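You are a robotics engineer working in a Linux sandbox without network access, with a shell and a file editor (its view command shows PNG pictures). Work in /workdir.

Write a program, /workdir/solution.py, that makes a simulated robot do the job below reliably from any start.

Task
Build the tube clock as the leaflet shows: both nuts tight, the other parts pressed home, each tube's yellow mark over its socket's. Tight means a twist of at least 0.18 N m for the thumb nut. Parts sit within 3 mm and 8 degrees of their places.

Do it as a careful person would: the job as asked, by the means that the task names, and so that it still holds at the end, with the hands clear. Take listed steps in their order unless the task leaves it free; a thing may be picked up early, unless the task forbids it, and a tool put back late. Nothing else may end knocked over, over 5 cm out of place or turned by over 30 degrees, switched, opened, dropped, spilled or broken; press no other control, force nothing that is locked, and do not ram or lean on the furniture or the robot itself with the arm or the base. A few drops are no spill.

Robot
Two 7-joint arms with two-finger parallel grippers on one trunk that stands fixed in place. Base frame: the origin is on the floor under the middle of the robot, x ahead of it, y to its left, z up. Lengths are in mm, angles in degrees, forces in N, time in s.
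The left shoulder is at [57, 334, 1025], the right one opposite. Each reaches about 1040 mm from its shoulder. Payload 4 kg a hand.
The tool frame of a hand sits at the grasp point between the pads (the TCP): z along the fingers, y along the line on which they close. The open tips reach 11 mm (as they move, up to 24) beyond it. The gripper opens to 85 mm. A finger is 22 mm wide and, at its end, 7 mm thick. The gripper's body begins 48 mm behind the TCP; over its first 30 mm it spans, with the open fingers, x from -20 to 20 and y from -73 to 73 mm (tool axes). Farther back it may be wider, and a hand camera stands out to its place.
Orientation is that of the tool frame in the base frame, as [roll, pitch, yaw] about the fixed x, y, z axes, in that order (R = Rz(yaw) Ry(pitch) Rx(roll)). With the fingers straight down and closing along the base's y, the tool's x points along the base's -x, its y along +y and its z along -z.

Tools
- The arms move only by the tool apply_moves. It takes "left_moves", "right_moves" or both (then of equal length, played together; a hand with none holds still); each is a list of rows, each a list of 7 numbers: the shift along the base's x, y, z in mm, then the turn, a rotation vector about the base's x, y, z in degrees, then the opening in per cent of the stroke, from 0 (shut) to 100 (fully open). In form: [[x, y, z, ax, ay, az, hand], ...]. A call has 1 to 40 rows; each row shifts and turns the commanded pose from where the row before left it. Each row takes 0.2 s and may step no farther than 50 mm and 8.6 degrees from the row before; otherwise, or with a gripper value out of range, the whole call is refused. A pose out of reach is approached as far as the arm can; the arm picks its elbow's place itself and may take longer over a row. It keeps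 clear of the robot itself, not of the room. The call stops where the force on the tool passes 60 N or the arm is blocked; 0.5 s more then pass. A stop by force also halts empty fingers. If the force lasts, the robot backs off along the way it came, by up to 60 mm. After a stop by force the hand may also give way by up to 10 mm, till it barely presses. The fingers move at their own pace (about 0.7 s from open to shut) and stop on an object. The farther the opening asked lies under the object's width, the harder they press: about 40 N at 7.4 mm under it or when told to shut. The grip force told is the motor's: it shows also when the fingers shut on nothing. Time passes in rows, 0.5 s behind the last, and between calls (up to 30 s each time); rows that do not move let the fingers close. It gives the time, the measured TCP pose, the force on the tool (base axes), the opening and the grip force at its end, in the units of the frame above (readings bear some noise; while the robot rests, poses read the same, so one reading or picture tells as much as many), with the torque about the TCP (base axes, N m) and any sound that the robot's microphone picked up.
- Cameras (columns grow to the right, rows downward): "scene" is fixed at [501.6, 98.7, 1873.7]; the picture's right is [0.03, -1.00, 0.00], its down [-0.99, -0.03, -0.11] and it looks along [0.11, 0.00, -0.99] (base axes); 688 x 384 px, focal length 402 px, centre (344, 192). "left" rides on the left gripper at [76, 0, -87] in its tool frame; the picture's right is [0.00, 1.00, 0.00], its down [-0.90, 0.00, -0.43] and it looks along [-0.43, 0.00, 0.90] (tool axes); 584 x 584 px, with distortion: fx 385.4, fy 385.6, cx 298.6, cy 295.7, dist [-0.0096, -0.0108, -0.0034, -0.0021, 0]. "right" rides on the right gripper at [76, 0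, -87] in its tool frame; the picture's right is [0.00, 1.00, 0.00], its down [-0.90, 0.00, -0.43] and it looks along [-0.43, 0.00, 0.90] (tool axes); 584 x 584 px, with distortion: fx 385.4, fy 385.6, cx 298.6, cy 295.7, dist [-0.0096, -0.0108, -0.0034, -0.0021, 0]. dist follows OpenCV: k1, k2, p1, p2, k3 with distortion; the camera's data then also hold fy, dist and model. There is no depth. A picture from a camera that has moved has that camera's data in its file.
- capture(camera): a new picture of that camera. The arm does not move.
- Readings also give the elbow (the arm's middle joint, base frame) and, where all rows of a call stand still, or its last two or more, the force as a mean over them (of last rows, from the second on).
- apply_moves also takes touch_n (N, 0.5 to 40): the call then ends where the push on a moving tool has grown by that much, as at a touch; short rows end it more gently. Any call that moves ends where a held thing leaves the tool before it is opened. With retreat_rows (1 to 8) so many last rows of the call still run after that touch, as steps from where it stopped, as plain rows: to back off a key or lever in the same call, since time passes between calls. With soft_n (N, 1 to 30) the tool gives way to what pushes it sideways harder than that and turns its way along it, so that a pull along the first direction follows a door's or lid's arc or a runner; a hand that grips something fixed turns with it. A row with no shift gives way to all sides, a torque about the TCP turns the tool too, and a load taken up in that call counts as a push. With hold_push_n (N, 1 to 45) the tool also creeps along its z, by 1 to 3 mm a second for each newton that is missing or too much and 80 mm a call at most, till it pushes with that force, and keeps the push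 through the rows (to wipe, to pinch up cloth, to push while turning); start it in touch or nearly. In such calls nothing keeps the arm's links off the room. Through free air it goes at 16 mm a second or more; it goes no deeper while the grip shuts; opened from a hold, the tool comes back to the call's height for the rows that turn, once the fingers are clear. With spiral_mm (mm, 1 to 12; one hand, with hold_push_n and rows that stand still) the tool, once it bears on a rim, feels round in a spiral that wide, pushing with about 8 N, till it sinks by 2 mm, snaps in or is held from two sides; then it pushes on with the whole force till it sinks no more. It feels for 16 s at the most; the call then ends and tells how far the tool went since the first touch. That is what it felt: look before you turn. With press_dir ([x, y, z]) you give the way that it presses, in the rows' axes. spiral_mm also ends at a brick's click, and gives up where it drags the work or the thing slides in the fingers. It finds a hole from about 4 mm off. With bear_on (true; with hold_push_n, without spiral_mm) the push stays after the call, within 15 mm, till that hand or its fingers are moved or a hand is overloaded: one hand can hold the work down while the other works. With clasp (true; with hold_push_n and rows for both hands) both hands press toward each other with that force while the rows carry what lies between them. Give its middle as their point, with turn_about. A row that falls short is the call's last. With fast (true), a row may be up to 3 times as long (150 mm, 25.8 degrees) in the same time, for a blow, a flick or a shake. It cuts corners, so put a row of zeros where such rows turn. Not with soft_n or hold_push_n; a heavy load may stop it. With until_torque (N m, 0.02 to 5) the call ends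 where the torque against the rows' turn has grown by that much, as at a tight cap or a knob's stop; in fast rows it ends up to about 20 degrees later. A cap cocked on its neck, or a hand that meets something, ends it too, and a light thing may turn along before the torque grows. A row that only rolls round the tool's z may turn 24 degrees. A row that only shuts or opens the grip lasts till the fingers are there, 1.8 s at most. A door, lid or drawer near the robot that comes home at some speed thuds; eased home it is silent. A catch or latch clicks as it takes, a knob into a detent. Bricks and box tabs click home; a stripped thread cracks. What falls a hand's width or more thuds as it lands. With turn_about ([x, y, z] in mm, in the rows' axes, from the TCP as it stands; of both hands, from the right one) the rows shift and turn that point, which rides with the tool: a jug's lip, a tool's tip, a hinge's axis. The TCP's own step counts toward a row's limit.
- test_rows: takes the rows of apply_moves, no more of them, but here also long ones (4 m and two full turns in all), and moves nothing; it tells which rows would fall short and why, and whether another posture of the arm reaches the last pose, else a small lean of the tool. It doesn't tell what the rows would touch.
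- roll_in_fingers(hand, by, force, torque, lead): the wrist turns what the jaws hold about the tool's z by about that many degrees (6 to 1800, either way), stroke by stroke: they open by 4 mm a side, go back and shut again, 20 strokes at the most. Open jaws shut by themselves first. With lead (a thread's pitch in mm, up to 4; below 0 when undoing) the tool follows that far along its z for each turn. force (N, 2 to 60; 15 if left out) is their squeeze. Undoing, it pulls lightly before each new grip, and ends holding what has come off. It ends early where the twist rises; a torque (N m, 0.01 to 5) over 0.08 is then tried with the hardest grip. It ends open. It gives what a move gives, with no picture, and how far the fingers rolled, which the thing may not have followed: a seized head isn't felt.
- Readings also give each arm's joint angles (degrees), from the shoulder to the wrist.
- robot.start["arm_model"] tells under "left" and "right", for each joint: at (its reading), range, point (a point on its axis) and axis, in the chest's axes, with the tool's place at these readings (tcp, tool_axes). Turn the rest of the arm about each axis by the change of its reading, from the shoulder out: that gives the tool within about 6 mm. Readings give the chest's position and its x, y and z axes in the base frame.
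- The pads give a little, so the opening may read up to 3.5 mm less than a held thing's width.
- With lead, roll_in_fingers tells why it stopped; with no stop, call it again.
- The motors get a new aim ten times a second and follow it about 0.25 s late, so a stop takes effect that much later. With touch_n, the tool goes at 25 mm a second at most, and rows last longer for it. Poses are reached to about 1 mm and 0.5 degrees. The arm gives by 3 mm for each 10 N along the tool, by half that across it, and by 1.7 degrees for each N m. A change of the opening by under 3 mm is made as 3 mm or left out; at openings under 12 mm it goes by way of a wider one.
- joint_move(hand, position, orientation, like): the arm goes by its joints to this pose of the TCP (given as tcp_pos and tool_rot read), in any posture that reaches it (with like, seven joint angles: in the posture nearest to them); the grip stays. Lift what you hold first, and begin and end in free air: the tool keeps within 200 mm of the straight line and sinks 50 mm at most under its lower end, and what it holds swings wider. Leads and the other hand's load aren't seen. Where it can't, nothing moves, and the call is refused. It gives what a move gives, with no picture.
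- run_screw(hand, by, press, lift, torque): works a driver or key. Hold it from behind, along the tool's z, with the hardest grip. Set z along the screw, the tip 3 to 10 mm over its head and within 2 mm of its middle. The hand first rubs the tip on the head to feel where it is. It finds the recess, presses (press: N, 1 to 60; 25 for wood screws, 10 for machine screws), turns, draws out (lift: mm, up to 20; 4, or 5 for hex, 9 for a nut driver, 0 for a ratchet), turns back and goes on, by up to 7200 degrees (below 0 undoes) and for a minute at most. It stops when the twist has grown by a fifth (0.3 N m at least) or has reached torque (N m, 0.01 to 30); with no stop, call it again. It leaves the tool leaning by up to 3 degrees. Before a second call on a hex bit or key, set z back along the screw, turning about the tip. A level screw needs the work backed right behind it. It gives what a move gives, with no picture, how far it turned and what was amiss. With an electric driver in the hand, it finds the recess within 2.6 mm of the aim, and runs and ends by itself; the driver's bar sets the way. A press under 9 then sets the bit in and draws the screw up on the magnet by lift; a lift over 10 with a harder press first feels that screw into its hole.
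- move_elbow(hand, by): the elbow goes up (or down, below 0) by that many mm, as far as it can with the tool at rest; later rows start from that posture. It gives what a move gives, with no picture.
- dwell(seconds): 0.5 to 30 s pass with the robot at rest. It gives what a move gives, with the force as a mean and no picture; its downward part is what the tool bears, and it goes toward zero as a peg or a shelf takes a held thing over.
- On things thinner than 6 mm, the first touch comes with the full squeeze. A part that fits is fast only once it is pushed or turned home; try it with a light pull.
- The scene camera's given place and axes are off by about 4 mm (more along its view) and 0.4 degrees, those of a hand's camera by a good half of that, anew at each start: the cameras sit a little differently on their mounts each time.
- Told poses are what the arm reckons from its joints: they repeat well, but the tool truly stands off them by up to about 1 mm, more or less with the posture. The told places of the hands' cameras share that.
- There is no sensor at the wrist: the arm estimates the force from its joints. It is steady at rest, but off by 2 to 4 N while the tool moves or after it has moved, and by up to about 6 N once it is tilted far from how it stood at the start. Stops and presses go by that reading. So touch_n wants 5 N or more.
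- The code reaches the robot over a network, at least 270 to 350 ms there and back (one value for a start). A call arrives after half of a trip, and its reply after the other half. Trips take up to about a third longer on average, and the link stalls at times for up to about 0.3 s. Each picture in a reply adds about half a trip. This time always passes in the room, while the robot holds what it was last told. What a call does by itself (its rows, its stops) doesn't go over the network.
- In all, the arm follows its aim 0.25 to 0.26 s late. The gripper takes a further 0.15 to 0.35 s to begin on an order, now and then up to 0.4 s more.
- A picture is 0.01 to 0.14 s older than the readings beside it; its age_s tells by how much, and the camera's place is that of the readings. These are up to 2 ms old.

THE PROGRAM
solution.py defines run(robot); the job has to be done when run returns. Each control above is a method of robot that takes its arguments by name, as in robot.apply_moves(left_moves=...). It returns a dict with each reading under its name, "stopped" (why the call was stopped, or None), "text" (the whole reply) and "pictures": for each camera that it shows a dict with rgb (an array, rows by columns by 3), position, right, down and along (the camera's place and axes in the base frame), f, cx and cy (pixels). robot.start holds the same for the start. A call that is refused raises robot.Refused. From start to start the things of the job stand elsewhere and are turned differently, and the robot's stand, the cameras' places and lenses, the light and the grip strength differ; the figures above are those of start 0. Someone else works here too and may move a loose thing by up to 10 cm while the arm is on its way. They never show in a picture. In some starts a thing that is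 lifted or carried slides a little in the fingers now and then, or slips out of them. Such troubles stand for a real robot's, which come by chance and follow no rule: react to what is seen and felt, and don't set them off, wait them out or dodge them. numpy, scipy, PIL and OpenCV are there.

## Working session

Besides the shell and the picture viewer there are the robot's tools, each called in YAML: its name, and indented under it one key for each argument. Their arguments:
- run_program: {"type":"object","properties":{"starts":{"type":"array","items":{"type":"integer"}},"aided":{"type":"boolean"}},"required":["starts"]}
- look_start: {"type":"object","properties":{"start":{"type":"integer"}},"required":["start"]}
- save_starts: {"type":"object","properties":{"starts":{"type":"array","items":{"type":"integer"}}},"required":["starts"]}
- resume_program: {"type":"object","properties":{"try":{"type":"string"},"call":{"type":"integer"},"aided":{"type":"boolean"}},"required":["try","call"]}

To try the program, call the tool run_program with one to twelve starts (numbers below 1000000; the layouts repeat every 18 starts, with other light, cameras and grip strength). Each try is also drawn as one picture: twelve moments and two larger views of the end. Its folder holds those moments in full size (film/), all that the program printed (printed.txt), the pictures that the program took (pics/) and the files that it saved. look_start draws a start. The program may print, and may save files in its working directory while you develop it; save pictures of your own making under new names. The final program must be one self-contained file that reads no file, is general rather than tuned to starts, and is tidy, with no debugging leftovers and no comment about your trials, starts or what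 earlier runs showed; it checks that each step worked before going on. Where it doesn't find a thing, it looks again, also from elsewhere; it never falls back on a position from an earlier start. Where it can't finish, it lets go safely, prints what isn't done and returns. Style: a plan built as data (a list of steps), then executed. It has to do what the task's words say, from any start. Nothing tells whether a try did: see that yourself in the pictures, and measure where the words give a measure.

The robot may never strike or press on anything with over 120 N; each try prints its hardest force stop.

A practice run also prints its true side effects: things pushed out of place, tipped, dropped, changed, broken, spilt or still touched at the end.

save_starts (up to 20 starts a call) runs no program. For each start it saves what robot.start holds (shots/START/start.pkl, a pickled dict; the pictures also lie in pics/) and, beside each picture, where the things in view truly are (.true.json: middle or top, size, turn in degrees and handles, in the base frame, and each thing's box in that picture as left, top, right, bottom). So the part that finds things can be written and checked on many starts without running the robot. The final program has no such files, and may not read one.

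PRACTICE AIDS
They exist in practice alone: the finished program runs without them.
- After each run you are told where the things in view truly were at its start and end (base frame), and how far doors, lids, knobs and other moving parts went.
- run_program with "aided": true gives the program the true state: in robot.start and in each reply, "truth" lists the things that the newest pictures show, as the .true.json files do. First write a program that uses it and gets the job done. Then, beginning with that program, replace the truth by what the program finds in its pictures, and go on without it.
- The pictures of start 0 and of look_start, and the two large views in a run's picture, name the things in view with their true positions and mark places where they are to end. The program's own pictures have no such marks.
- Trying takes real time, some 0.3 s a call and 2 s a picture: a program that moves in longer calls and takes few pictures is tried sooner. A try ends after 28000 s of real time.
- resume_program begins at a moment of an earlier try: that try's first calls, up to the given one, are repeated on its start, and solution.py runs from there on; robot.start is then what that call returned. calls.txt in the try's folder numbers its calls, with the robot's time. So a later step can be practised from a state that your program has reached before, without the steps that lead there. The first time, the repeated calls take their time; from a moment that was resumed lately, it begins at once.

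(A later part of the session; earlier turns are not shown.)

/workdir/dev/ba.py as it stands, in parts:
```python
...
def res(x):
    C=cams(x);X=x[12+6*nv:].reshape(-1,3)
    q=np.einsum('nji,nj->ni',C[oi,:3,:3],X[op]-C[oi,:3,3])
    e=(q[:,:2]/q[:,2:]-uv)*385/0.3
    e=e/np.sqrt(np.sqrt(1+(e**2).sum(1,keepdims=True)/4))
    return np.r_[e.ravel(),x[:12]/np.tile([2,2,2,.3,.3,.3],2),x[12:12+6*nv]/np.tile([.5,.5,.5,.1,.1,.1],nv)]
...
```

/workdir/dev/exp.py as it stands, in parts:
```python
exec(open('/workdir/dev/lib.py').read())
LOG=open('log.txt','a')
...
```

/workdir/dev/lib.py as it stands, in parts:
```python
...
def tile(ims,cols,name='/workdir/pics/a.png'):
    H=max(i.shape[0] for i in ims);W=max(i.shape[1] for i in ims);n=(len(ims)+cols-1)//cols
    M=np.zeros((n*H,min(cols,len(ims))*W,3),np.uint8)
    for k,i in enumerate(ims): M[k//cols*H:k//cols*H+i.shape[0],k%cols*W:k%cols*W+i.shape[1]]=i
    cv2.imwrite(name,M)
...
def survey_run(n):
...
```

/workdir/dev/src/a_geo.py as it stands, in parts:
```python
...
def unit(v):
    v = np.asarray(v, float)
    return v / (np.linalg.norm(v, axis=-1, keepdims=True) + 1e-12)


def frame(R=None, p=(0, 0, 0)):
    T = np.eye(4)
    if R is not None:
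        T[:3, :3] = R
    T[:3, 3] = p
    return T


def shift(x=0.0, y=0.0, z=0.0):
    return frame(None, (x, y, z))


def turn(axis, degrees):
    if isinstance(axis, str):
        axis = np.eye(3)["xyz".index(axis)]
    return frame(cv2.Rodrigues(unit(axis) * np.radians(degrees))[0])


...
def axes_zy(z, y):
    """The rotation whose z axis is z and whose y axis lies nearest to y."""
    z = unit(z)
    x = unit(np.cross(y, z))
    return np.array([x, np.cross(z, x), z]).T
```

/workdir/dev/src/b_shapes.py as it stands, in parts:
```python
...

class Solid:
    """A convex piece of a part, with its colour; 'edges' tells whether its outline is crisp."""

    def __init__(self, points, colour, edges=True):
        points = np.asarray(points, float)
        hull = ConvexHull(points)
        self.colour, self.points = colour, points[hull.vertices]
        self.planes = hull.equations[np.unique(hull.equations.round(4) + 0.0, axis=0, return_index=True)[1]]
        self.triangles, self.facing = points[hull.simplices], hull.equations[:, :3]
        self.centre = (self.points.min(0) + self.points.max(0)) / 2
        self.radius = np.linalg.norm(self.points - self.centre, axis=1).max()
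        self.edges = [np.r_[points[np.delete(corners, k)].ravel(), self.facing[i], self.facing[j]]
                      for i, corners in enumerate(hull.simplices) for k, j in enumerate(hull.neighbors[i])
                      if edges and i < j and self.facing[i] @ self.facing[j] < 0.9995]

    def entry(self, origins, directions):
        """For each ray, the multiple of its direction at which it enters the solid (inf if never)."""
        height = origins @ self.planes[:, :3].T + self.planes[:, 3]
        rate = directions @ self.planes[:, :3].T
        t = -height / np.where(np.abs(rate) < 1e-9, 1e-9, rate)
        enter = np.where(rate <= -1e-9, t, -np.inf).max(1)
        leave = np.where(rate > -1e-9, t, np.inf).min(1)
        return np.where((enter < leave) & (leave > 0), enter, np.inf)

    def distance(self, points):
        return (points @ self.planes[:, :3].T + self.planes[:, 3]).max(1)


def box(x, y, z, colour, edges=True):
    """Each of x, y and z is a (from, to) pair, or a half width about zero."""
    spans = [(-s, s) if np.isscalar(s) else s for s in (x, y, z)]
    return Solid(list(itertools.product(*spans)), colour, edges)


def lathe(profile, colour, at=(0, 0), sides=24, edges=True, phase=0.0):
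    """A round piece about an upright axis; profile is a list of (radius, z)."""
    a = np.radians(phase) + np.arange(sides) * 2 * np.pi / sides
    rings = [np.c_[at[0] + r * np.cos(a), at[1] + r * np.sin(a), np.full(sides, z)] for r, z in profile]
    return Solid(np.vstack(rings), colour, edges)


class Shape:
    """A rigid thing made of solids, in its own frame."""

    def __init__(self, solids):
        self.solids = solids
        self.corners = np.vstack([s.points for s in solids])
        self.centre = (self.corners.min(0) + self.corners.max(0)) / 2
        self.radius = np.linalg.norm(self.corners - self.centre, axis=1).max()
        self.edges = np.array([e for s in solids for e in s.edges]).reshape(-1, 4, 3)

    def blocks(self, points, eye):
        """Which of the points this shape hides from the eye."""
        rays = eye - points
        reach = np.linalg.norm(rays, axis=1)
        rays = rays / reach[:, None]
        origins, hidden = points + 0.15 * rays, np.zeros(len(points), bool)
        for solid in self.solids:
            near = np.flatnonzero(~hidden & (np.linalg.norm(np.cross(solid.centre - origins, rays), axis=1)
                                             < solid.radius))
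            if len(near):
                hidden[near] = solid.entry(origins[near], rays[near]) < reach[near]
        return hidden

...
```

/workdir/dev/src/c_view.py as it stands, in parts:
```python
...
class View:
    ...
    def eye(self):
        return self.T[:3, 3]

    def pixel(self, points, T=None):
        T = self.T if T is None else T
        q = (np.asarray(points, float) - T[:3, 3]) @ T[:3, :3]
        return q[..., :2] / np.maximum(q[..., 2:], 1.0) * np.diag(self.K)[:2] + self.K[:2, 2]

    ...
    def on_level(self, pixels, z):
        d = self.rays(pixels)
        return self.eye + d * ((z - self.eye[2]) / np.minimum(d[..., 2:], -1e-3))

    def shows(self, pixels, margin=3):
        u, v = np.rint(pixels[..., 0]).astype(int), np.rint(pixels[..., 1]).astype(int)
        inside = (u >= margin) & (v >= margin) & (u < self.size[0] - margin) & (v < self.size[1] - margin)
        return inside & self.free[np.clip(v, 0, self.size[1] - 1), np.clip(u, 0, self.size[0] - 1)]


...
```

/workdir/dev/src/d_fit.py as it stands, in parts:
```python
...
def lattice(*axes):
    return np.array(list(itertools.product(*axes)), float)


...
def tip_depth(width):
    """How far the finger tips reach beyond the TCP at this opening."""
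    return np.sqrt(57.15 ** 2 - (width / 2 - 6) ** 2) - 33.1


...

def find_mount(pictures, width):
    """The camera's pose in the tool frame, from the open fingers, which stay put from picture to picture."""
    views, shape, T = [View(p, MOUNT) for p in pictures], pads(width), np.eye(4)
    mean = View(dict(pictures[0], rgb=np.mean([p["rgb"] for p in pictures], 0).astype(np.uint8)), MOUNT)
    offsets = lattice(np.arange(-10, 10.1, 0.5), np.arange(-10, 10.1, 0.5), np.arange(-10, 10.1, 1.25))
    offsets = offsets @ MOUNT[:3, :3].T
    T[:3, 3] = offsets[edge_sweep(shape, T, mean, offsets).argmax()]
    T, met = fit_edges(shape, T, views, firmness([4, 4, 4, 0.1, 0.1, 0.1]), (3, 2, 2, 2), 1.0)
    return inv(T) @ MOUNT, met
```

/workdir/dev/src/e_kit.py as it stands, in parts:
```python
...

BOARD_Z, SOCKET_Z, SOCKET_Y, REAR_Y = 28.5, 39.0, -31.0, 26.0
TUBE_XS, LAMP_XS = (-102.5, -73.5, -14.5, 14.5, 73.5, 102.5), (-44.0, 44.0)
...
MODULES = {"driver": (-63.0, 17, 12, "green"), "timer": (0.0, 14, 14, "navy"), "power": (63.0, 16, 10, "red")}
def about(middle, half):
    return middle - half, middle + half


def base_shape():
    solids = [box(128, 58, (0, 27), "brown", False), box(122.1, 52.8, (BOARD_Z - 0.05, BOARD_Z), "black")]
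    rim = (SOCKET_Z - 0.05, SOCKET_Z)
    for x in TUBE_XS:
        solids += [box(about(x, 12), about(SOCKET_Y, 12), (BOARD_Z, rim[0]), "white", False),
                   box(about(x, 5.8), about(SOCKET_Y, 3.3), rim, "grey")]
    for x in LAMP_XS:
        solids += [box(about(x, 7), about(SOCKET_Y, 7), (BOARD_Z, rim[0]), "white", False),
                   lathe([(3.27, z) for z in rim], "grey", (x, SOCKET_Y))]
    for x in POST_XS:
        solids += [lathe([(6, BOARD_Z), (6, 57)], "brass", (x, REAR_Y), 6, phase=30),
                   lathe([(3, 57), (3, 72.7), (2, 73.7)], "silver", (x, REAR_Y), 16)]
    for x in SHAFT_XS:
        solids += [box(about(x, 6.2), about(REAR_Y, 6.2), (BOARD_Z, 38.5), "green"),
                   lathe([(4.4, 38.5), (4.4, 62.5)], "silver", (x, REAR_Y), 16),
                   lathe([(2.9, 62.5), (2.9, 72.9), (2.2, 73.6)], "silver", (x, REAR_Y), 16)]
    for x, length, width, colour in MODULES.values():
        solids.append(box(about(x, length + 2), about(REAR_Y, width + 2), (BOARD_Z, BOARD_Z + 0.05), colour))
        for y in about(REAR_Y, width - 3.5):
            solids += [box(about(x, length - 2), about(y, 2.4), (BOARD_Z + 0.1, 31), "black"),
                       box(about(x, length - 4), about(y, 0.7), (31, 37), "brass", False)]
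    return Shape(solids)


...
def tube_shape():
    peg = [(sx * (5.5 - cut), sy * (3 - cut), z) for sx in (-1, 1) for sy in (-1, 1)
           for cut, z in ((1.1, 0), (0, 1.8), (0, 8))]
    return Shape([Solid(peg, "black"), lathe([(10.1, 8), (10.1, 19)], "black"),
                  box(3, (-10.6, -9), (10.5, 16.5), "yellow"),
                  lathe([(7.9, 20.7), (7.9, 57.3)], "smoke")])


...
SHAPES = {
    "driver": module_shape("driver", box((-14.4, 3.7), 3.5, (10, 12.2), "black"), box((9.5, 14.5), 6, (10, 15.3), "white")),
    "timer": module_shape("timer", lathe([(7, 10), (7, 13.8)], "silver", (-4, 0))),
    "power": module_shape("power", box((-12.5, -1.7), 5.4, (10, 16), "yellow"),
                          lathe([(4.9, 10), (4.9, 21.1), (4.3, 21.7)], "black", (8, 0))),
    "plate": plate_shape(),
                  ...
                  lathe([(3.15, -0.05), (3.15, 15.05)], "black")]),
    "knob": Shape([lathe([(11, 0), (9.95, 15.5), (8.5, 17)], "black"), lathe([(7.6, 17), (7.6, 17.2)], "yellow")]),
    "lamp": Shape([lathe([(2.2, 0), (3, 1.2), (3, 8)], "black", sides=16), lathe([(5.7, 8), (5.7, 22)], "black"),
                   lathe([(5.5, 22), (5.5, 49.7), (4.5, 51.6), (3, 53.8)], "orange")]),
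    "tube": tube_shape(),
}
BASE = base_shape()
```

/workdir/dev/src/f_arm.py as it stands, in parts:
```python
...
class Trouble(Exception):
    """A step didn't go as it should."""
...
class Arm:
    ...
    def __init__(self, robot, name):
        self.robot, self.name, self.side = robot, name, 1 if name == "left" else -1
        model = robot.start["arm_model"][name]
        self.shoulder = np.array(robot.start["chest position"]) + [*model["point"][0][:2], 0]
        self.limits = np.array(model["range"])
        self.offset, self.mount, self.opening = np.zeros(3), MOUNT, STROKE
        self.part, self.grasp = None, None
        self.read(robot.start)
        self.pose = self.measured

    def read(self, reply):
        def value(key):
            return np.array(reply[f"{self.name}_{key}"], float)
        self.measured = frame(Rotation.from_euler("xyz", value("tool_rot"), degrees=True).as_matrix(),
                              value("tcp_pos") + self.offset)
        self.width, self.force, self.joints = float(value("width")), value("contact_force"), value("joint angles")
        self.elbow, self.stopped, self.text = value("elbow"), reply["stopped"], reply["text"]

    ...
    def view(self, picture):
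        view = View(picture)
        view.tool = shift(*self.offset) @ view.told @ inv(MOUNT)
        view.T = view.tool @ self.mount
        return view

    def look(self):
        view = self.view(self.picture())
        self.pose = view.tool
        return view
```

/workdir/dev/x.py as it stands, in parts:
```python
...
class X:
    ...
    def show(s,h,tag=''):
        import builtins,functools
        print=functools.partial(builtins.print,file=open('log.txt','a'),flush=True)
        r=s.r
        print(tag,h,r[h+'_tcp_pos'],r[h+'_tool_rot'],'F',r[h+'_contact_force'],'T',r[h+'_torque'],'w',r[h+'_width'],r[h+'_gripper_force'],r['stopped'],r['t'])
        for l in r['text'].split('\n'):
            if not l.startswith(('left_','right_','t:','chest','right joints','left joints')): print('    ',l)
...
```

View /workdir/pics/a.png

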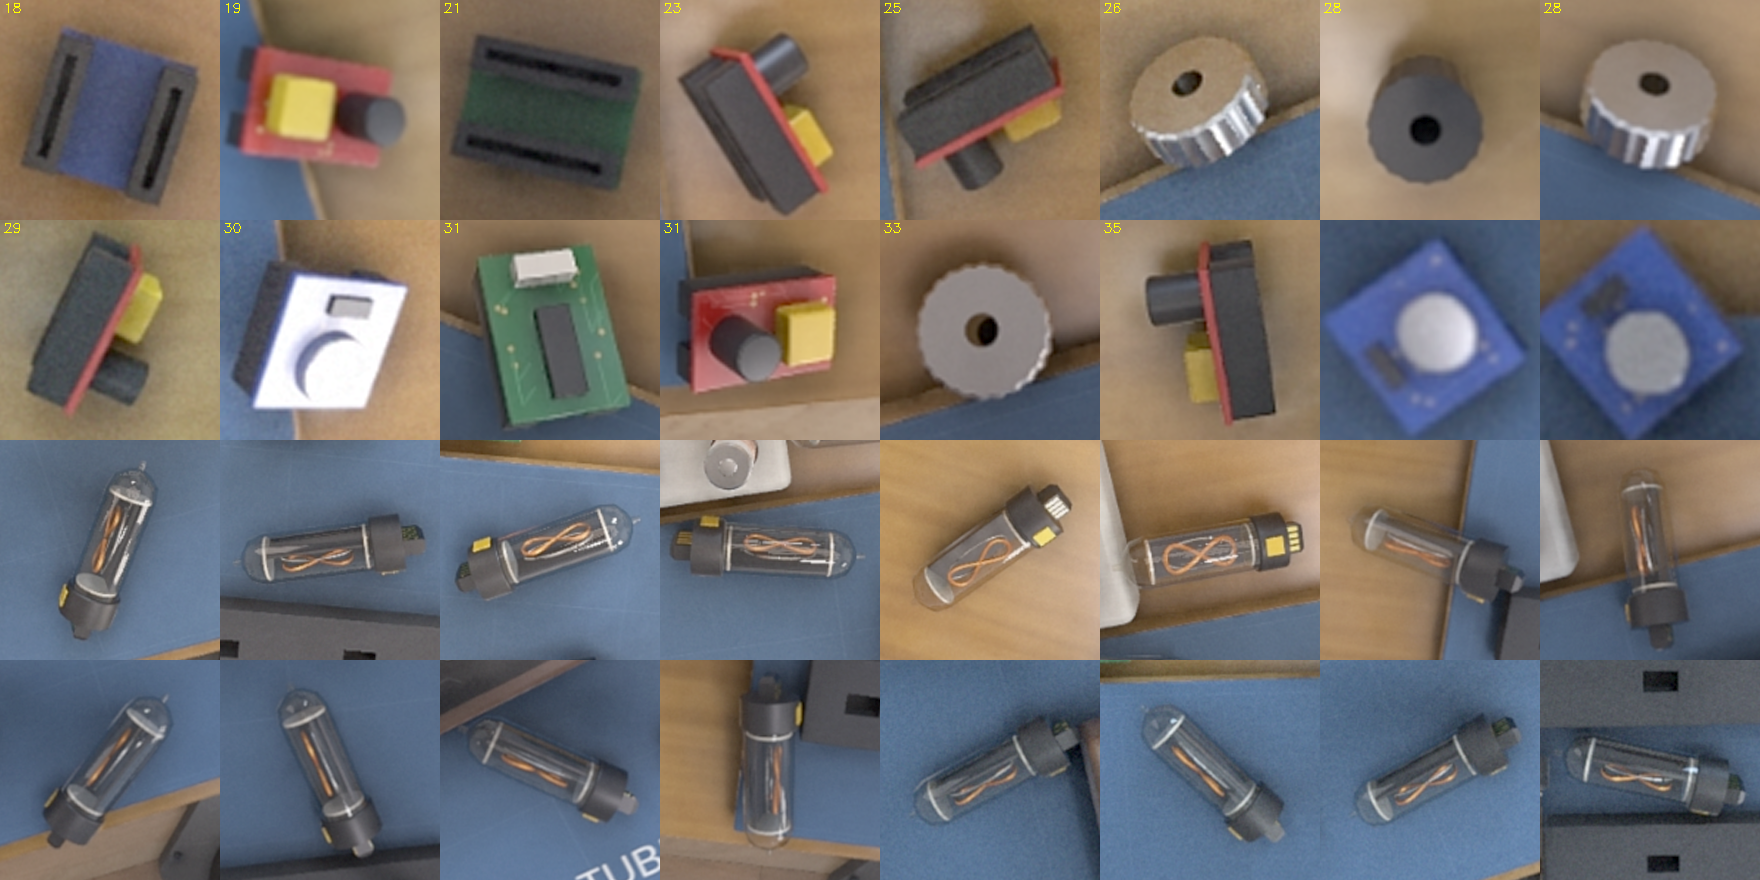

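```bash
cd /workdir; cat > /tmp/t.py <<'EOF'
exec(open('/workdir/dev/lib.py').read())
# raw colours at truth places
acc={}
for n in range(18,36):
    arms,S,C,T=survey_run(n); vs=[a.view(p['pic']) for a,p in S]
    pl=[t for t in T if 'plate' in t['name']][0]['centre']; B=shift(pl[0]-55,pl[1]+270,762)@turn('z',-90)
    pts={'mat':[put(B,[x,-85,0]) for x in (-150,-100,100,150,250)],'wood':[put(B,[x,170,-12]) for x in (150,200,250)],'brass':[np.add(pl,[0,y,2]) for y in (-70,0,70)],
      'board':[put(B,[x,-8,28.5]) for x in (-90,-40,40,90)],'white':[put(B,[x,-39,39]) for x in (-73,73,14)],'brown':[put(B,[x,55.5,30]) for x in (-60,0,60)],'rack':[put(B,[x,-100,13]) for x in (-290,-340)]}
    for t in T:
        if t['tilt']>5: continue
        P=shift(*t['centre'][:2],t['foot_top_z'][0])@turn('z',t['yaw']); nm=t['name']
        for key,mat,ps in (('driver','green',[(0,8,10),(0,-8,10)]),('timer','navy',[(9,10,10),(9,-10,10)]),('timer','coin',[(-4,0,14)]),('power','red',[(0,8.2,10),(0,-8.2,10)]),('power','yellow',[(-7,0,16)]),('knob','yellow',[(0,0,17)]),('power','black',[(8,0,21.5)]),('nut','silver',[(8,0,15),(-8,0,15)]),('lamp','orange',[(0,0,45)])):
            if key in nm: pts.setdefault(mat,[]).extend(put(P,p) for p in ps)
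    for m,ps in pts.items():
        for v in vs:
            uv=v.pixel(np.array(ps))
            for u in uv:
                if 5<u[0]<578 and 5<u[1]<335: acc.setdefault(m,[]).append(v.smooth[int(u[1]+.5),int(u[0]+.5)])
for m,c in acc.items():
    c=np.array(c); o=np.argsort(c.sum(1)); k=len(c)
    print(m,k,*[np.median(c[o[int(a*k):int(b*k)]],0).astype(int) for a,b in ((.03,.15),(.35,.65),(.85,.97))])
EOF
python /tmp/t.py
```

```text
mat 264 [47 62 85] [ 62  83 115] [ 78 106 147]
wood 140 [127  93  58] [157 117  77] [181 137  93]
brass 152 [154 122  54] [206 161  70] [253 206  95]
board 182 [37 37 38] [63 63 66] [101  97  98]
white 160 [198 191 188] [233 227 224] [254 254 253]
brown 154 [82 59 49] [101  76  64] [127  98  83]
rack 92 [49 48 53] [57 58 63] [65 66 69]
green 83 [38 95 60] [ 66 123  90] [132 172 150]
red 60 [122  44  42] [142  57  56] [180 100  74]
yellow 121 [136 101  33] [213 166  57] [254 218  89]
black 28 [43 47 53] [63 59 64] [81 79 83]
silver 171 [125 126 132] [204 203 207] [254 254 254]
orange 78 [153  75  24] [200 102  33] [240 130  49]
navy 88 [ 51  73 149] [ 68  92 181] [112 128 192]
coin 37 [135 135 140] [191 195 199] [254 250 248]
```

```bash
cd /workdir; python - <<'EOF'
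import re
p='dev/src/b_shapes.py'; s=open(p).read()
s=s.replace('''    """A rigid thing made of solids, in its own frame."""

    def __init__(self, solids):
        self.solids = solids
        self.corners = np.vstack([s.points for s in solids])
''','''    """A rigid thing made of solids, in its own frame."""

    def __init__(self, solids):
        self.solids = solids
        self.opaque = [s for s in solids if s.colour not in SEE_THROUGH]
        self.corners = np.vstack([s.points for s in solids])
''').replace('''        for solid in self.solids:
            near''','''        for solid in self.opaque:
            near''').replace('''class Solid:''','''SEE_THROUGH = ("clear", "smoke")


class Solid:''')
open(p,'w').write(s)
p='dev/src/e_kit.py'; s=open(p).read()
s=s.replace('''                  lathe([(7.9, 20.7), (7.9, 57.3)], "smoke")])''','''                  *(lathe([(7.9, z - 0.3), (7.9, z + 0.3)], "mica") for z in (21, 57)),
                  lathe([(8.2, 19), (8.2, 58)], "smoke", edges=False),
                  lathe([(9, 19), (9, 59), (6.5, 65), (1, 70)], "clear", sides=16, edges=False)])''')
s=s.replace('''lathe([(7, 10), (7, 13.8)], "silver", (-4, 0))),''','''lathe([(7.5, 10), (7.5, 13.8)], "silver", (-4, 0)),
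                          box((7, 11), 4, (10, 12), "black")),''')
s=s.replace('"grey"','"silver"')
s=s.replace('''holes = [lathe([(radius, 4), (radius, 4.03)], "silver", (x, 0))''','''holes = [lathe([(radius, 4), (radius, 4.03)], "black", (x, 0))''')
s=s.replace('''lathe([(7.6, 17), (7.6, 17.2)], "yellow")]),''','''lathe([(7.6, 17), (7.6, 17.2)], "yellow"),
                   lathe([(3, -0.05), (3, 0)], "black")]),''')
s=s.replace('''box(about(x, 5.8), about(SOCKET_Y, 3.3), rim, "silver")''','''box(about(x, 5.8), about(SOCKET_Y, 3.3), rim, "hole")''').replace('''lathe([(3.27, z) for z in rim], "silver",''','''lathe([(3.27, z) for z in rim], "hole",''')
open(p,'w').write(s)
EOF
cat > dev/src/d_look.py <<'EOF'
# ---------------------------------------------------------------- colours

MAT, WOOD = (62, 83, 115), (157, 117, 77)
# For each material: how often it shows a gloss, and its colours with their darkest and lightest shade.
MATERIALS = {
    "mat": (0.1, [(MAT, 0.6, 1.3), (MAT, 0.8, 1.2), (MAT, 0.25, 0.9)]),
    "wood": (0.2, [(WOOD, 0.6, 1.3), (WOOD, 0.8, 1.2), (WOOD, 0.2, 0.9)]),
    "black": (0.25, [((55, 55, 59), 0.1, 1.6)]),
    "hole": (0.3, [((70, 68, 66), 0.2, 4.0)]),
    "white": (0.1, [((233, 227, 224), 0.25, 1.6)]),
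    "silver": (0.1, [((190, 190, 194), 0.3, 2.5), ((190, 190, 194), 0.08, 1.2), ((150, 130, 112), 0.4, 1.5)]),
    "mica": (0.1, [((150, 147, 145), 0.3, 1.8), ((90, 92, 98), 0.5, 1.6)]),
    "brass": (0.2, [((206, 161, 70), 0.3, 2.5)]),
    "yellow": (0.15, [((213, 166, 52), 0.2, 1.7)]),
    "orange": (0.15, [((205, 103, 33), 0.3, 1.6)]),
    "red": (0.5, [((150, 50, 48), 0.3, 1.6)]),
    "green": (0.5, [((40, 105, 68), 0.12, 1.5)]),
    "navy": (0.5, [((56, 78, 168), 0.12, 1.5)]),
    "brown": (0.2, [((101, 76, 64), 0.2, 1.6)]),
    "smoke": (0.15, [((55, 55, 59), 0.4, 1.8), ((66, 70, 80), 0.4, 1.6), ((90, 76, 62), 0.4, 1.6),
                     ((120, 85, 62), 0.4, 2.5)]),
}
NAMES = [*MATERIALS, "ground"]
BINS, LOWEST, BIN_SIZES = (30, 64, 64), np.array([2.25, -1.0, -1.3]), np.array([0.115, 0.04, 0.05])


def tones(rgb):
    """Brightness, redness and yellowness."""
    r, g, b = np.moveaxis(np.log(np.asarray(rgb, np.float32) + 10), -1, 0)
    return np.stack([g, r - g, g - b], -1)


def colour_bins(rgb):
    cell = np.clip(((tones(rgb) - LOWEST) / BIN_SIZES).astype(np.int32), 0, np.array(BINS) - 1)
    return np.ravel_multi_index(tuple(np.moveaxis(cell, -1, 0)), BINS).astype(np.int32)


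def evidence_table():
    """For each material and colour, how much that colour speaks for the material (-1 to 1)."""
    random, odds = np.random.default_rng(0), {}
    for name, (glossy, colours) in MATERIALS.items():
        picks = random.integers(len(colours), size=60000)
        rgb, dark, light = (np.array(column, float)[picks] for column in zip(*colours))
        shade = np.exp(random.uniform(np.log(dark), np.log(light)))[:, None]
        gloss = (random.random(len(rgb)) < glossy) * np.exp(random.normal(-3.5, 1.6, len(rgb)))
        seen = 255 * ((rgb / 255) ** 2.2 * shade + gloss[:, None]) ** (1 / 2.2) + random.normal(0, 2, rgb.shape)
        counts = np.bincount(colour_bins(np.clip(seen, 0, 255)), minlength=np.prod(BINS)).reshape(BINS)
        odds[name] = ndimage.gaussian_filter(counts / len(rgb), 1.0).ravel() + 2e-6
    odds["ground"] = (odds["mat"] + odds["wood"]) / 2
    rest = np.mean([odds[name] for name in NAMES[2:-1]], 0)
    against = [rest if name in ("mat", "wood", "ground") else 0.6 * odds["ground"] + 0.4 * rest for name in NAMES]
    return np.tanh(np.log(np.array([odds[name] for name in NAMES]) / against) / 2).astype(np.float32)


EVIDENCE = evidence_table()


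def colour_gain(rgb, gain):
    """The gains that give the mat and the table their known colours; the old ones if these hardly show."""
    for slack in (0.25, 0.12, 0.08):
        seen, steps = tones(rgb * gain), []
        for known in (MAT, WOOD):
            near = (np.abs(seen - tones(known)) < (4 * slack, slack, 1.3 * slack)).all(1)
            steps += [(near.sum(), np.log(known / np.median(rgb[near] * gain, 0)))] if near.mean() > 0.03 else []
        if steps:
            gain = gain * np.exp(sum(n ** 0.5 * step for n, step in steps) / sum(n ** 0.5 for n, _ in steps))
    return gain


# ---------------------------------------------------------------- matching shapes by their colours

class Looks:
    """What a shape looks like from all sides: points with the material seen there, and a rim of ground."""

    INSIDE, RIM = 84, 28

    def __init__(self, shape):
        self.shape = shape
        self.points = np.zeros((11 ** 3, self.INSIDE + self.RIM, 3), np.float32)
        self.materials = np.full(self.points.shape[:2], -1, np.int32)

    def draw(self, key):
        shape, random = self.shape, np.random.default_rng(key)
        axes = axes_zy(np.array(np.unravel_index(key, (11, 11, 11))) - 5, (0.37, 0.53, 0.76))
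        cell, flat = 0.6 + shape.radius / 90, shape.corners @ axes
        u, v = np.meshgrid(*(np.arange(flat[:, k].min() - 4 - cell, flat[:, k].max() + 4 + cell, cell) for k in (0, 1)))
        origins = np.c_[u.ravel(), v.ravel(), np.full(u.size, 500.0)] @ axes.T
        order, material = np.full(u.size, np.inf), np.full(u.size, -1)
        for solid in shape.solids:
            near = np.flatnonzero(np.hypot(*((origins - solid.centre) @ axes[:, :2]).T) < solid.radius)
            depth = solid.entry(origins[near], -axes[None, :, 2]) + {"smoke": 1e3, "clear": 2e3}.get(solid.colour, 0)
            first = depth < order[near]
            order[near[first]] = depth[first]
            material[near[first]] = -1 if solid.colour == "clear" else NAMES.index(solid.colour)
        away, nearest = ndimage.distance_transform_edt(np.isinf(order).reshape(u.shape), cell, return_indices=True)
        depth = order.reshape(u.shape)[tuple(nearest)].ravel() % 1e3
        inside = np.flatnonzero(material >= 0)
        inside = inside[np.lexsort((random.random(len(inside)), material[inside]))]
        share = np.cumsum(np.bincount(material[inside])[material[inside]] ** -0.5)
        inside = inside[np.searchsorted(share, (np.arange(self.INSIDE) + 0.5) / self.INSIDE * share[-1])]
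        rim = random.choice(np.flatnonzero(np.abs(away - 1.5 - cell) < 0.9 + cell / 2), self.RIM)
        chosen = np.r_[inside, rim]
        self.points[key] = origins[chosen] - depth[chosen, None] * axes[:, 2]
        self.materials[key] = np.r_[material[inside], np.full(self.RIM, NAMES.index("ground"))]

    def scores(self, poses, views, rim=True):
        """How well the pictures' colours bear out the shape at each of the poses (-1 to 1)."""
        total, count = np.zeros(len(poses)), np.zeros(len(poses))
        used = slice(None if rim else self.INSIDE)
        middles = poses[:, :3, :3] @ self.shape.centre + poses[:, :3, 3]
        for view in views:
            margin = -self.shape.radius * view.K[0, 0] / np.linalg.norm(middles - view.eye, axis=1)
            uv = view.pixel(middles)
            shown = np.flatnonzero(((uv > margin[:, None]) & (uv < view.size - margin[:, None])).all(1))
            for some in np.array_split(shown, len(shown) // 3000 + 1):
                sight = unit(np.einsum("nji,nj->ni", poses[some, :3, :3], view.eye - middles[some]))
                keys = (np.rint(sight * 5).astype(int) + 5) @ (121, 11, 1)
                for key in np.unique(keys[self.materials[keys, 0] < 0]):
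                    self.draw(key)
                lens = (view.K @ inv(view.T)[:3] @ poses[some]).astype(np.float32)
                q = self.points[keys, used] @ lens[:, :, :3].transpose(0, 2, 1) + lens[:, None, :, 3]
                u, v = (np.clip(q[..., k] / q[..., 2] + 0.5, 0, view.size[k] - 1).astype(np.int32) for k in (0, 1))
                bins = view.bins[v, u]
                total[some] += (EVIDENCE[self.materials[keys, used], bins] * (bins >= 0)).sum(1)
                count[some] += (bins >= 0).sum(1)
        return total / np.maximum(count + 25, self.INSIDE)

    def climb(self, T, views, spread, rounds=8, size=300, rim=True, axes=np.eye(3)):
        """The best pose near T. The spread (mm and degrees, along the axes) is where the search begins."""
        random, best = np.random.default_rng(1), np.zeros(6)
        mean, width = np.zeros(6), np.array(spread, float)
        middle = put(T, self.shape.centre)
        for _ in range(rounds):
            steps = np.vstack([best, mean, mean + width * random.normal(size=(size, 6))])
            poses = np.tile(np.eye(4), (len(steps), 1, 1))
            poses[:, :3, :3] = Rotation.from_rotvec(steps[:, 3:] @ axes[:3, :3].T, degrees=True).as_matrix() @ T[:3, :3]
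            poses[:, :3, 3] = middle + steps[:, :3] @ axes[:3, :3].T - poses[:, :3, :3] @ self.shape.centre
            scores = self.scores(poses, views, rim)
            order = np.argsort(0.003 * ((steps / spread) ** 2).sum(1) - scores)
            best, top = steps[order[0]], steps[order[:size // 12]]
            mean, width = top.mean(0), 0.75 * top.std(0) + 0.25 * width
        return poses[order[0]], float(scores[order[0]])
EOF
python - <<'EOF'
p='/workdir/dev/src/f_arm.py'; s=open(p).read()
s=s.replace('''        view.T = view.tool @ self.mount
        return view
''','''        view.T = view.tool @ self.mount
        view.free = ~view.covered(hand_shape(self.width), view.tool)
        floor = view.on_level(lattice(*[np.arange(4, n, 8) for n in view.size[::-1]])[:, ::-1], MAT_Z)
        bench = view.free[4::8, 4::8].ravel() & (np.abs(floor[:, :2] - BENCH.mean(1)) < np.ptp(BENCH, axis=1) / 2).all(1)
        if bench.sum() > 300:
            self.gain = colour_gain(view.smooth[4::8, 4::8].reshape(-1, 3)[bench], self.gain)
        view.colours = colour_bins(view.smooth * self.gain)
        view.colours[[0, -1]] = view.colours[:, [0, -1]] = -1
        view.bins = np.where(view.free, view.colours, -1)
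        return view
''').replace("self.part, self.grasp = None, None","self.part, self.grasp, self.gain = None, None, np.ones(3)")
open(p,'w').write(s)
p='/workdir/dev/src/c_view.py'; s=open(p).read()
s=s.replace('''    def shows(''','''    def covered(self, shape, T):
        """The pixels that this shape takes up."""
        mask = np.zeros(self.size[::-1], np.uint8)
        for solid in shape.solids:
            points = put(T, solid.points)
            if ((points - self.eye) @ self.T[:3, 2]).min() > 3:
                cv2.fillConvexPoly(mask, cv2.convexHull(np.rint(self.pixel(points)).astype(np.int32)), 1)
        return mask > 0

    def shows(''')
open(p,'w').write(s)
p='/workdir/dev/src/d_fit.py'; s=open(p).read()
s=s.replace('''def find_mount(''','''def hand_shape(width):
    """The gripper's fingers and palm at this opening, in the tool frame."""
    tip, solids = tip_depth(width), [box(20, 44, (-90, -62), "black", False)]
    for side in (-1, 1):
        def slab(half, *corners):
            return Solid([(x, side * y, z) for x in (-half, half) for y, z in corners], "black", False)
        y = width / 2
        solids += [slab(11.3, (y, tip), (y + 7, tip), (y, tip - 38), (y + 7, tip - 38)),
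                   slab(7, (y + 7, tip - 2), (y + 13.5, tip - 8), (y + 7, tip - 42), (y + 15, tip - 42)),
                   slab(14, (y + 1, tip - 38), (y + 15, tip - 38), (y + 1, tip - 56), (y + 31, tip - 52), (y + 31, tip - 62)),
                   slab(20, (y + 1, tip - 46), (y + 12, tip - 46), (y + 14, tip - 54), (6, -84), (20, -88)),
                   slab(14, (y + 19, tip - 54), (y + 31, tip - 54), (y / 2 + 40, -98), (y / 2 + 52, -92))]
    return Shape(solids)


def find_mount(''')
open(p,'w').write(s)
p='/workdir/dev/src/e_kit.py'; s=open(p).read()
s=s.replace('''BOARD_Z, SOCKET_Z,''','''MAT_Z, MAT_THICKNESS, BENCH = 762.0, 12.0, np.array([[430.0, 940.0], [-620.0, 700.0]])
BOARD_Z, SOCKET_Z,''',1)
open(p,'w').write(s)
EOF
cat > /tmp/t.py <<'EOF'
t=__import__('time').time()
exec(open('/workdir/dev/lib.py').read())
print(time.time()-t)
ims=[]
PAL=np.array([(62,83,115),(157,117,77),(0,0,0),(90,90,0),(255,255,255),(170,170,170),(130,200,200),(206,161,70),(255,255,0),(255,128,0),(255,0,0),(0,200,0),(0,0,255),(100,50,30),(150,0,150)],np.uint8)
for n,k in ((19,9),(21,11),(29,6),(32,1)):
    arms,S,C,T=survey_run(n); vs=[a.view(p['pic']) for a,p in S]; v=vs[k]
    print(n,[np.round(a.gain,2) for a in arms.values()])
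    im=v.rgb.copy(); im[~v.free]=im[~v.free]//2+np.array([0,80,0],np.uint8); ims.append(im[:,:,::-1])
    E=EVIDENCE[:,v.colours]; g=E[-1]>0
    lab=np.where(g,E[:2].argmax(0),2+E[2:-1].argmax(0)); ims.append(PAL[lab][:,:,::-1])
tile([cv2.resize(i,(440,440),interpolation=cv2.INTER_AREA) for i in ims[::2]+ims[1::2]],4)
EOF
python /tmp/t.py
```

```text
0.8851611614227295
19 [array([0.94, 0.91, 0.94]), array([0.94, 0.88, 0.87])]
21 [array([1.15, 1.17, 1.25]), array([0.97, 0.91, 0.88])]
29 [array([0.92, 0.92, 1.  ]), array([0.83, 0.72, 0.73])]
32 [array([1.06, 0.98, 1.02]), array([0.91, 0.85, 0.83])]
```

View /workdir/pics/a.png

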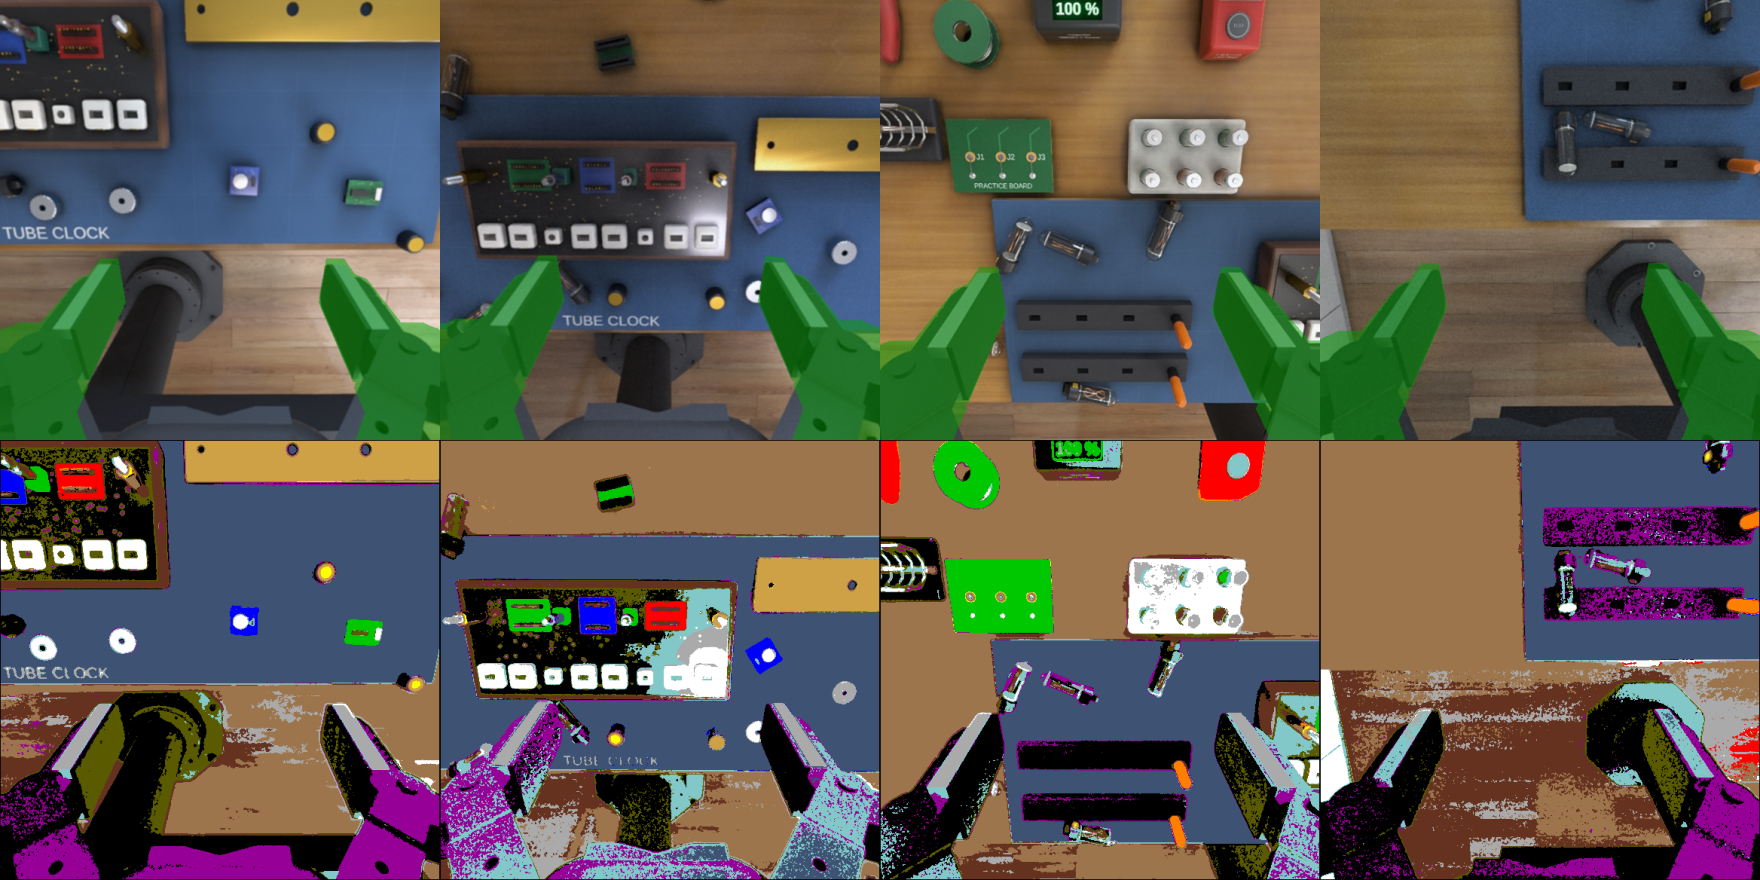

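```bash
cd /workdir; sed -i 's/\[box(20, 44, (-90, -62), "black", False)\]/[box(20, 38, (-80, -48), "black", False)]/' dev/src/d_fit.py
python - <<'EOF'
p='/workdir/dev/src/f_arm.py'; s=open(p).read()
s=s.replace('''(np.abs(floor[:, :2] - BENCH.mean(1)) < np.ptp(BENCH, axis=1) / 2).all(1)''','''(np.abs(floor[:, :2] - (750, 0)) < (200, 650)).all(1)''')
open(p,'w').write(s)
p='/workdir/dev/src/e_kit.py'; s=open(p).read()
s=s.replace('''    "tube": tube_shape(),
}
BASE = base_shape()
''','''    "tube": tube_shape(),
    "base": base_shape(),
    "rack": Shape([box(95, 15, (0, 12), "black")]),
}
LOOKS = {kind: Looks(shape) for kind, shape in SHAPES.items()}
BASE = SHAPES["base"]
''')
open(p,'w').write(s)
EOF
cat > dev/src/g_find.py <<'EOF'
# ---------------------------------------------------------------- finding things

CELL = 2.0
COUNTS = {"base": 1, "plate": 1, "rack": 2, "lamp": 2, "tube": 6, "driver": 1, "power": 1, "timer": 1, "nut": 2, "knob": 2}


def attitudes(kind):
    """The ways in which a thing of this kind can lie, as poses."""
    upright, flipped, on_side = np.eye(4), turn("x", 180), turn("x", 90)
    if kind in MODULES:
        ways = [(upright, 20), (flipped, 20), (turn("x", 100), 20), (turn("x", -100), 20), (turn("y", 90), 30), (turn("y", -90), 30)]
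    elif kind == "tube":
        ways = [(on_side @ turn("z", roll), 12) for roll in (0, 90, 180, 270)]
    elif kind in ("nut", "knob"):
        ways = [(upright, 360), (flipped, 360), (turn("x", 45), 45), (on_side, 30)]
    elif kind == "lamp":
        ways = [(upright, 360), (on_side, 15)]
    else:
        ways = [(upright, 6)]
    return np.array([turn("z", yaw) @ way for way, step in ways for yaw in range(0, 360, step)])


class Bench:
    """The work top: the mat, and a map of the heights of all that stands on it."""

    def __init__(self, views):
        self.grid = np.stack(np.meshgrid(*(np.arange(*span, CELL) for span in BENCH), indexing="ij"), -1)
        blue = ndimage.binary_opening(self.evidence(views, "mat", MAT_Z) > 0.2, iterations=4)
        patches = ndimage.label(blue)[0]
        blue &= np.bincount(patches.ravel())[patches] > 500
        if not blue.any():
            raise Trouble("the mat isn't in view")
        corners = cv2.boxPoints(cv2.minAreaRect(self.grid[blue].astype(np.float32)))
        self.mat = Solid([(*corner, z) for corner in corners for z in (MAT_Z - MAT_THICKNESS, MAT_Z)], "mat")
        self.on_table = self.grid[..., 0] > corners[:, 0].min() - 12
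        self.ground = self.with_things(np.full(blue.shape, MAT_Z - MAT_THICKNESS), [(Shape([self.mat]), np.eye(4))])

    def lookups(self, views, material, z):
        """For each view and cell, how much the colour seen at height z speaks for the material (nan if unseen)."""
        points = np.dstack([self.grid, np.broadcast_to(z, self.grid.shape[:2])])
        for view in views:
            u, v = np.moveaxis(np.clip(view.pixel(points) + 0.5, 0, np.array(view.size) - 1).astype(int), -1, 0)
            yield np.where(view.bins[v, u] >= 0, EVIDENCE[NAMES.index(material)][view.bins[v, u]], np.nan)

    def evidence(self, views, material, z):
        seen = np.array(list(self.lookups(views, material, z)))
        return np.nansum(seen, 0) / np.maximum(np.isfinite(seen).sum(0), 1)

    def cells(self, points):
        index = np.rint((points[..., :2] - BENCH[:, 0]) / CELL).astype(int)
        return tuple(np.moveaxis(np.clip(index, 0, np.array(self.grid.shape[:2]) - 1), -1, 0))

    def with_things(self, heights, things):
        """The map of heights with these shapes standing in it."""
        heights = heights.copy()
        for shape, T in things:
            for solid in shape.solids:
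                (i0, i1), (j0, j1) = self.cells(np.array([put(T, solid.points).min(0), put(T, solid.points).max(0)]))
                patch = heights[i0:i1 + 1, j0:j1 + 1]
                above = np.c_[self.grid[i0:i1 + 1, j0:j1 + 1].reshape(-1, 2), np.full(patch.size, 2000.0)]
                np.maximum(patch, 2000 - solid.entry(put(inv(T), above), -T[None, 2, :3]).reshape(patch.shape), out=patch)
        return heights

    def footprint(self, things, margin):
        taken = self.with_things(np.zeros(self.ground.shape), things) > 0
        return ndimage.distance_transform_edt(~taken, CELL) <= margin if taken.any() else taken

    def candidates(self, kind, views, where, rest, count):
        """The likeliest poses, with their scores, of things of this kind that lie in the cells 'where'."""
        shape, looks, turns = SHAPES[kind], LOOKS[kind], attitudes(kind)
        step = 2 if shape.radius < 50 else 4
        places, level = self.grid[::step, ::step][where[::step, ::step]], rest[::step, ::step][where[::step, ::step]]
        if not len(places):
            return []
        best, poses = np.full(len(places), -1.0), np.zeros((len(places), 4, 4))
        for R in turns:
            trial = np.tile(R, (len(places), 1, 1))
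            trial[:, :3, 3] = np.c_[places - put(R, shape.centre)[:2], level - put(R, shape.corners)[:, 2].min()]
            scores = looks.scores(trial, views)
            poses[scores > best], best = trial[scores > best], np.maximum(best, scores)
        found = []
        while len(found) < count and best.max() > 0:
            k = best.argmax()
            lean = 20 if shape.radius < 25 else 8 if shape.radius < 50 else 0.3
            found.append(looks.climb(poses[k], views, (3, 3, 4, lean, lean, 10 if shape.radius < 50 else 3), rounds=10))
            best[np.linalg.norm(places - places[k], axis=1) < min(0.7 * shape.radius, 25)] = -1
        return sorted(found, key=lambda pair: -pair[1])
EOF
cat > /tmp/t.py <<'EOF'
exec(open('/workdir/dev/lib.py').read())
KEY={'plate':'plate','driver':'driver','timer':'timer','power':'power','nut':'nut','knob':'knob','lamp':'lamp','tube':'tube'}
for n in map(int,sys.argv[1:]):
    t0=time.time()
    arms,S,C,T=survey_run(n); vs=[a.view(p['pic']) for a,p in S]
    b=Bench(vs); fg=ndimage.binary_dilation(b.evidence(vs,'ground',b.ground+9)<0,iterations=1)&b.on_table
    near=b.footprint([(Shape([b.mat]),np.eye(4))],110); fg&=near
    out={}; print('start',n,'mat',b.mat.points[:,:2].min(0),b.mat.points[:,:2].max(0),'fg',fg.sum(),round(time.time()-t0,1))
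    for kind,cnt in COUNTS.items():
        t0=time.time()
        c=b.candidates(kind,vs,fg,b.ground+(12 if kind=='plate' else 0),cnt+4); out[kind]=c
        tr=np.array([t['centre'] for t in T if kind in t['name']] or [[0,0,0]])
        s=''
        for P,sc in c:
            m=put(P,SHAPES[kind].centre); e=np.linalg.norm(tr-m,axis=1).min()
            s+=' %.2f%s'%(sc,'(%.0f)'%e if e<12 else '' )
        print('  ',kind,s,' %.1fs'%(time.time()-t0))
        if kind in('base','plate'): fg&=~b.footprint([(SHAPES[kind],c[0][0])],2)
    pickle.dump(out,open(f'/tmp/cand{n}.pk','wb'))
EOF
python /tmp/t.py 18 21
```

```text
start 18 mat [ 502. -358.] [760. 460.] fg 28836 0.8
   base  0.49 0.15 0.14  5.4s
   plate  0.66(2) 0.52 0.45 0.37 0.36  2.5s
   rack  0.76 0.75 0.66 0.59 0.57 0.54  2.2s
   lamp  0.45(2) 0.42(5) 0.10 0.03  2.4s
   tube  0.64(2) 0.63(2) 0.63(0) 0.57(1) 0.56 0.55 0.54 0.52 0.50 0.49  10.9s
   driver  0.74(2) 0.30 0.26 0.22 0.20  8.1s
   power  0.57(2) 0.36 0.33 0.25 0.23  9.2s
   timer  0.64(2) 0.21 0.21 0.18 0.14  9.8s
   nut  0.65(3) 0.64(3) 0.45 0.44 0.36 0.36  2.6s
   knob  0.60 0.60 0.55 0.54 0.53 0.52  2.5s
start 21 mat [ 550.55 -409.08] [813.48 409.08] fg 29046 0.8
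   base  0.49  3.1s
   plate  0.69(5) 0.49 0.46 0.36 0.26  2.5s
   rack  0.75 0.75 0.68 0.57 0.56 0.45  2.2s
   lamp  0.45(3) 0.45(2) 0.19 0.17 0.14 0.13  2.3s
   tube  0.70(1) 0.60(1) 0.57(2) 0.56 0.56(1) 0.54 0.53 0.53 0.52 0.49  10.1s
   driver  0.67(1) 0.34 0.20 0.14 0.13  7.3s
   power  0.57(2) 0.30 0.26 0.19 0.17  7.4s
   timer  0.59(2) 0.26 0.19 0.18 0.17  10.9s
   nut  0.62(6) 0.60(5) 0.46 0.40 0.38 0.38  2.5s
   knob  0.61 0.60 0.60 0.60 0.52 0.51  2.1s
```

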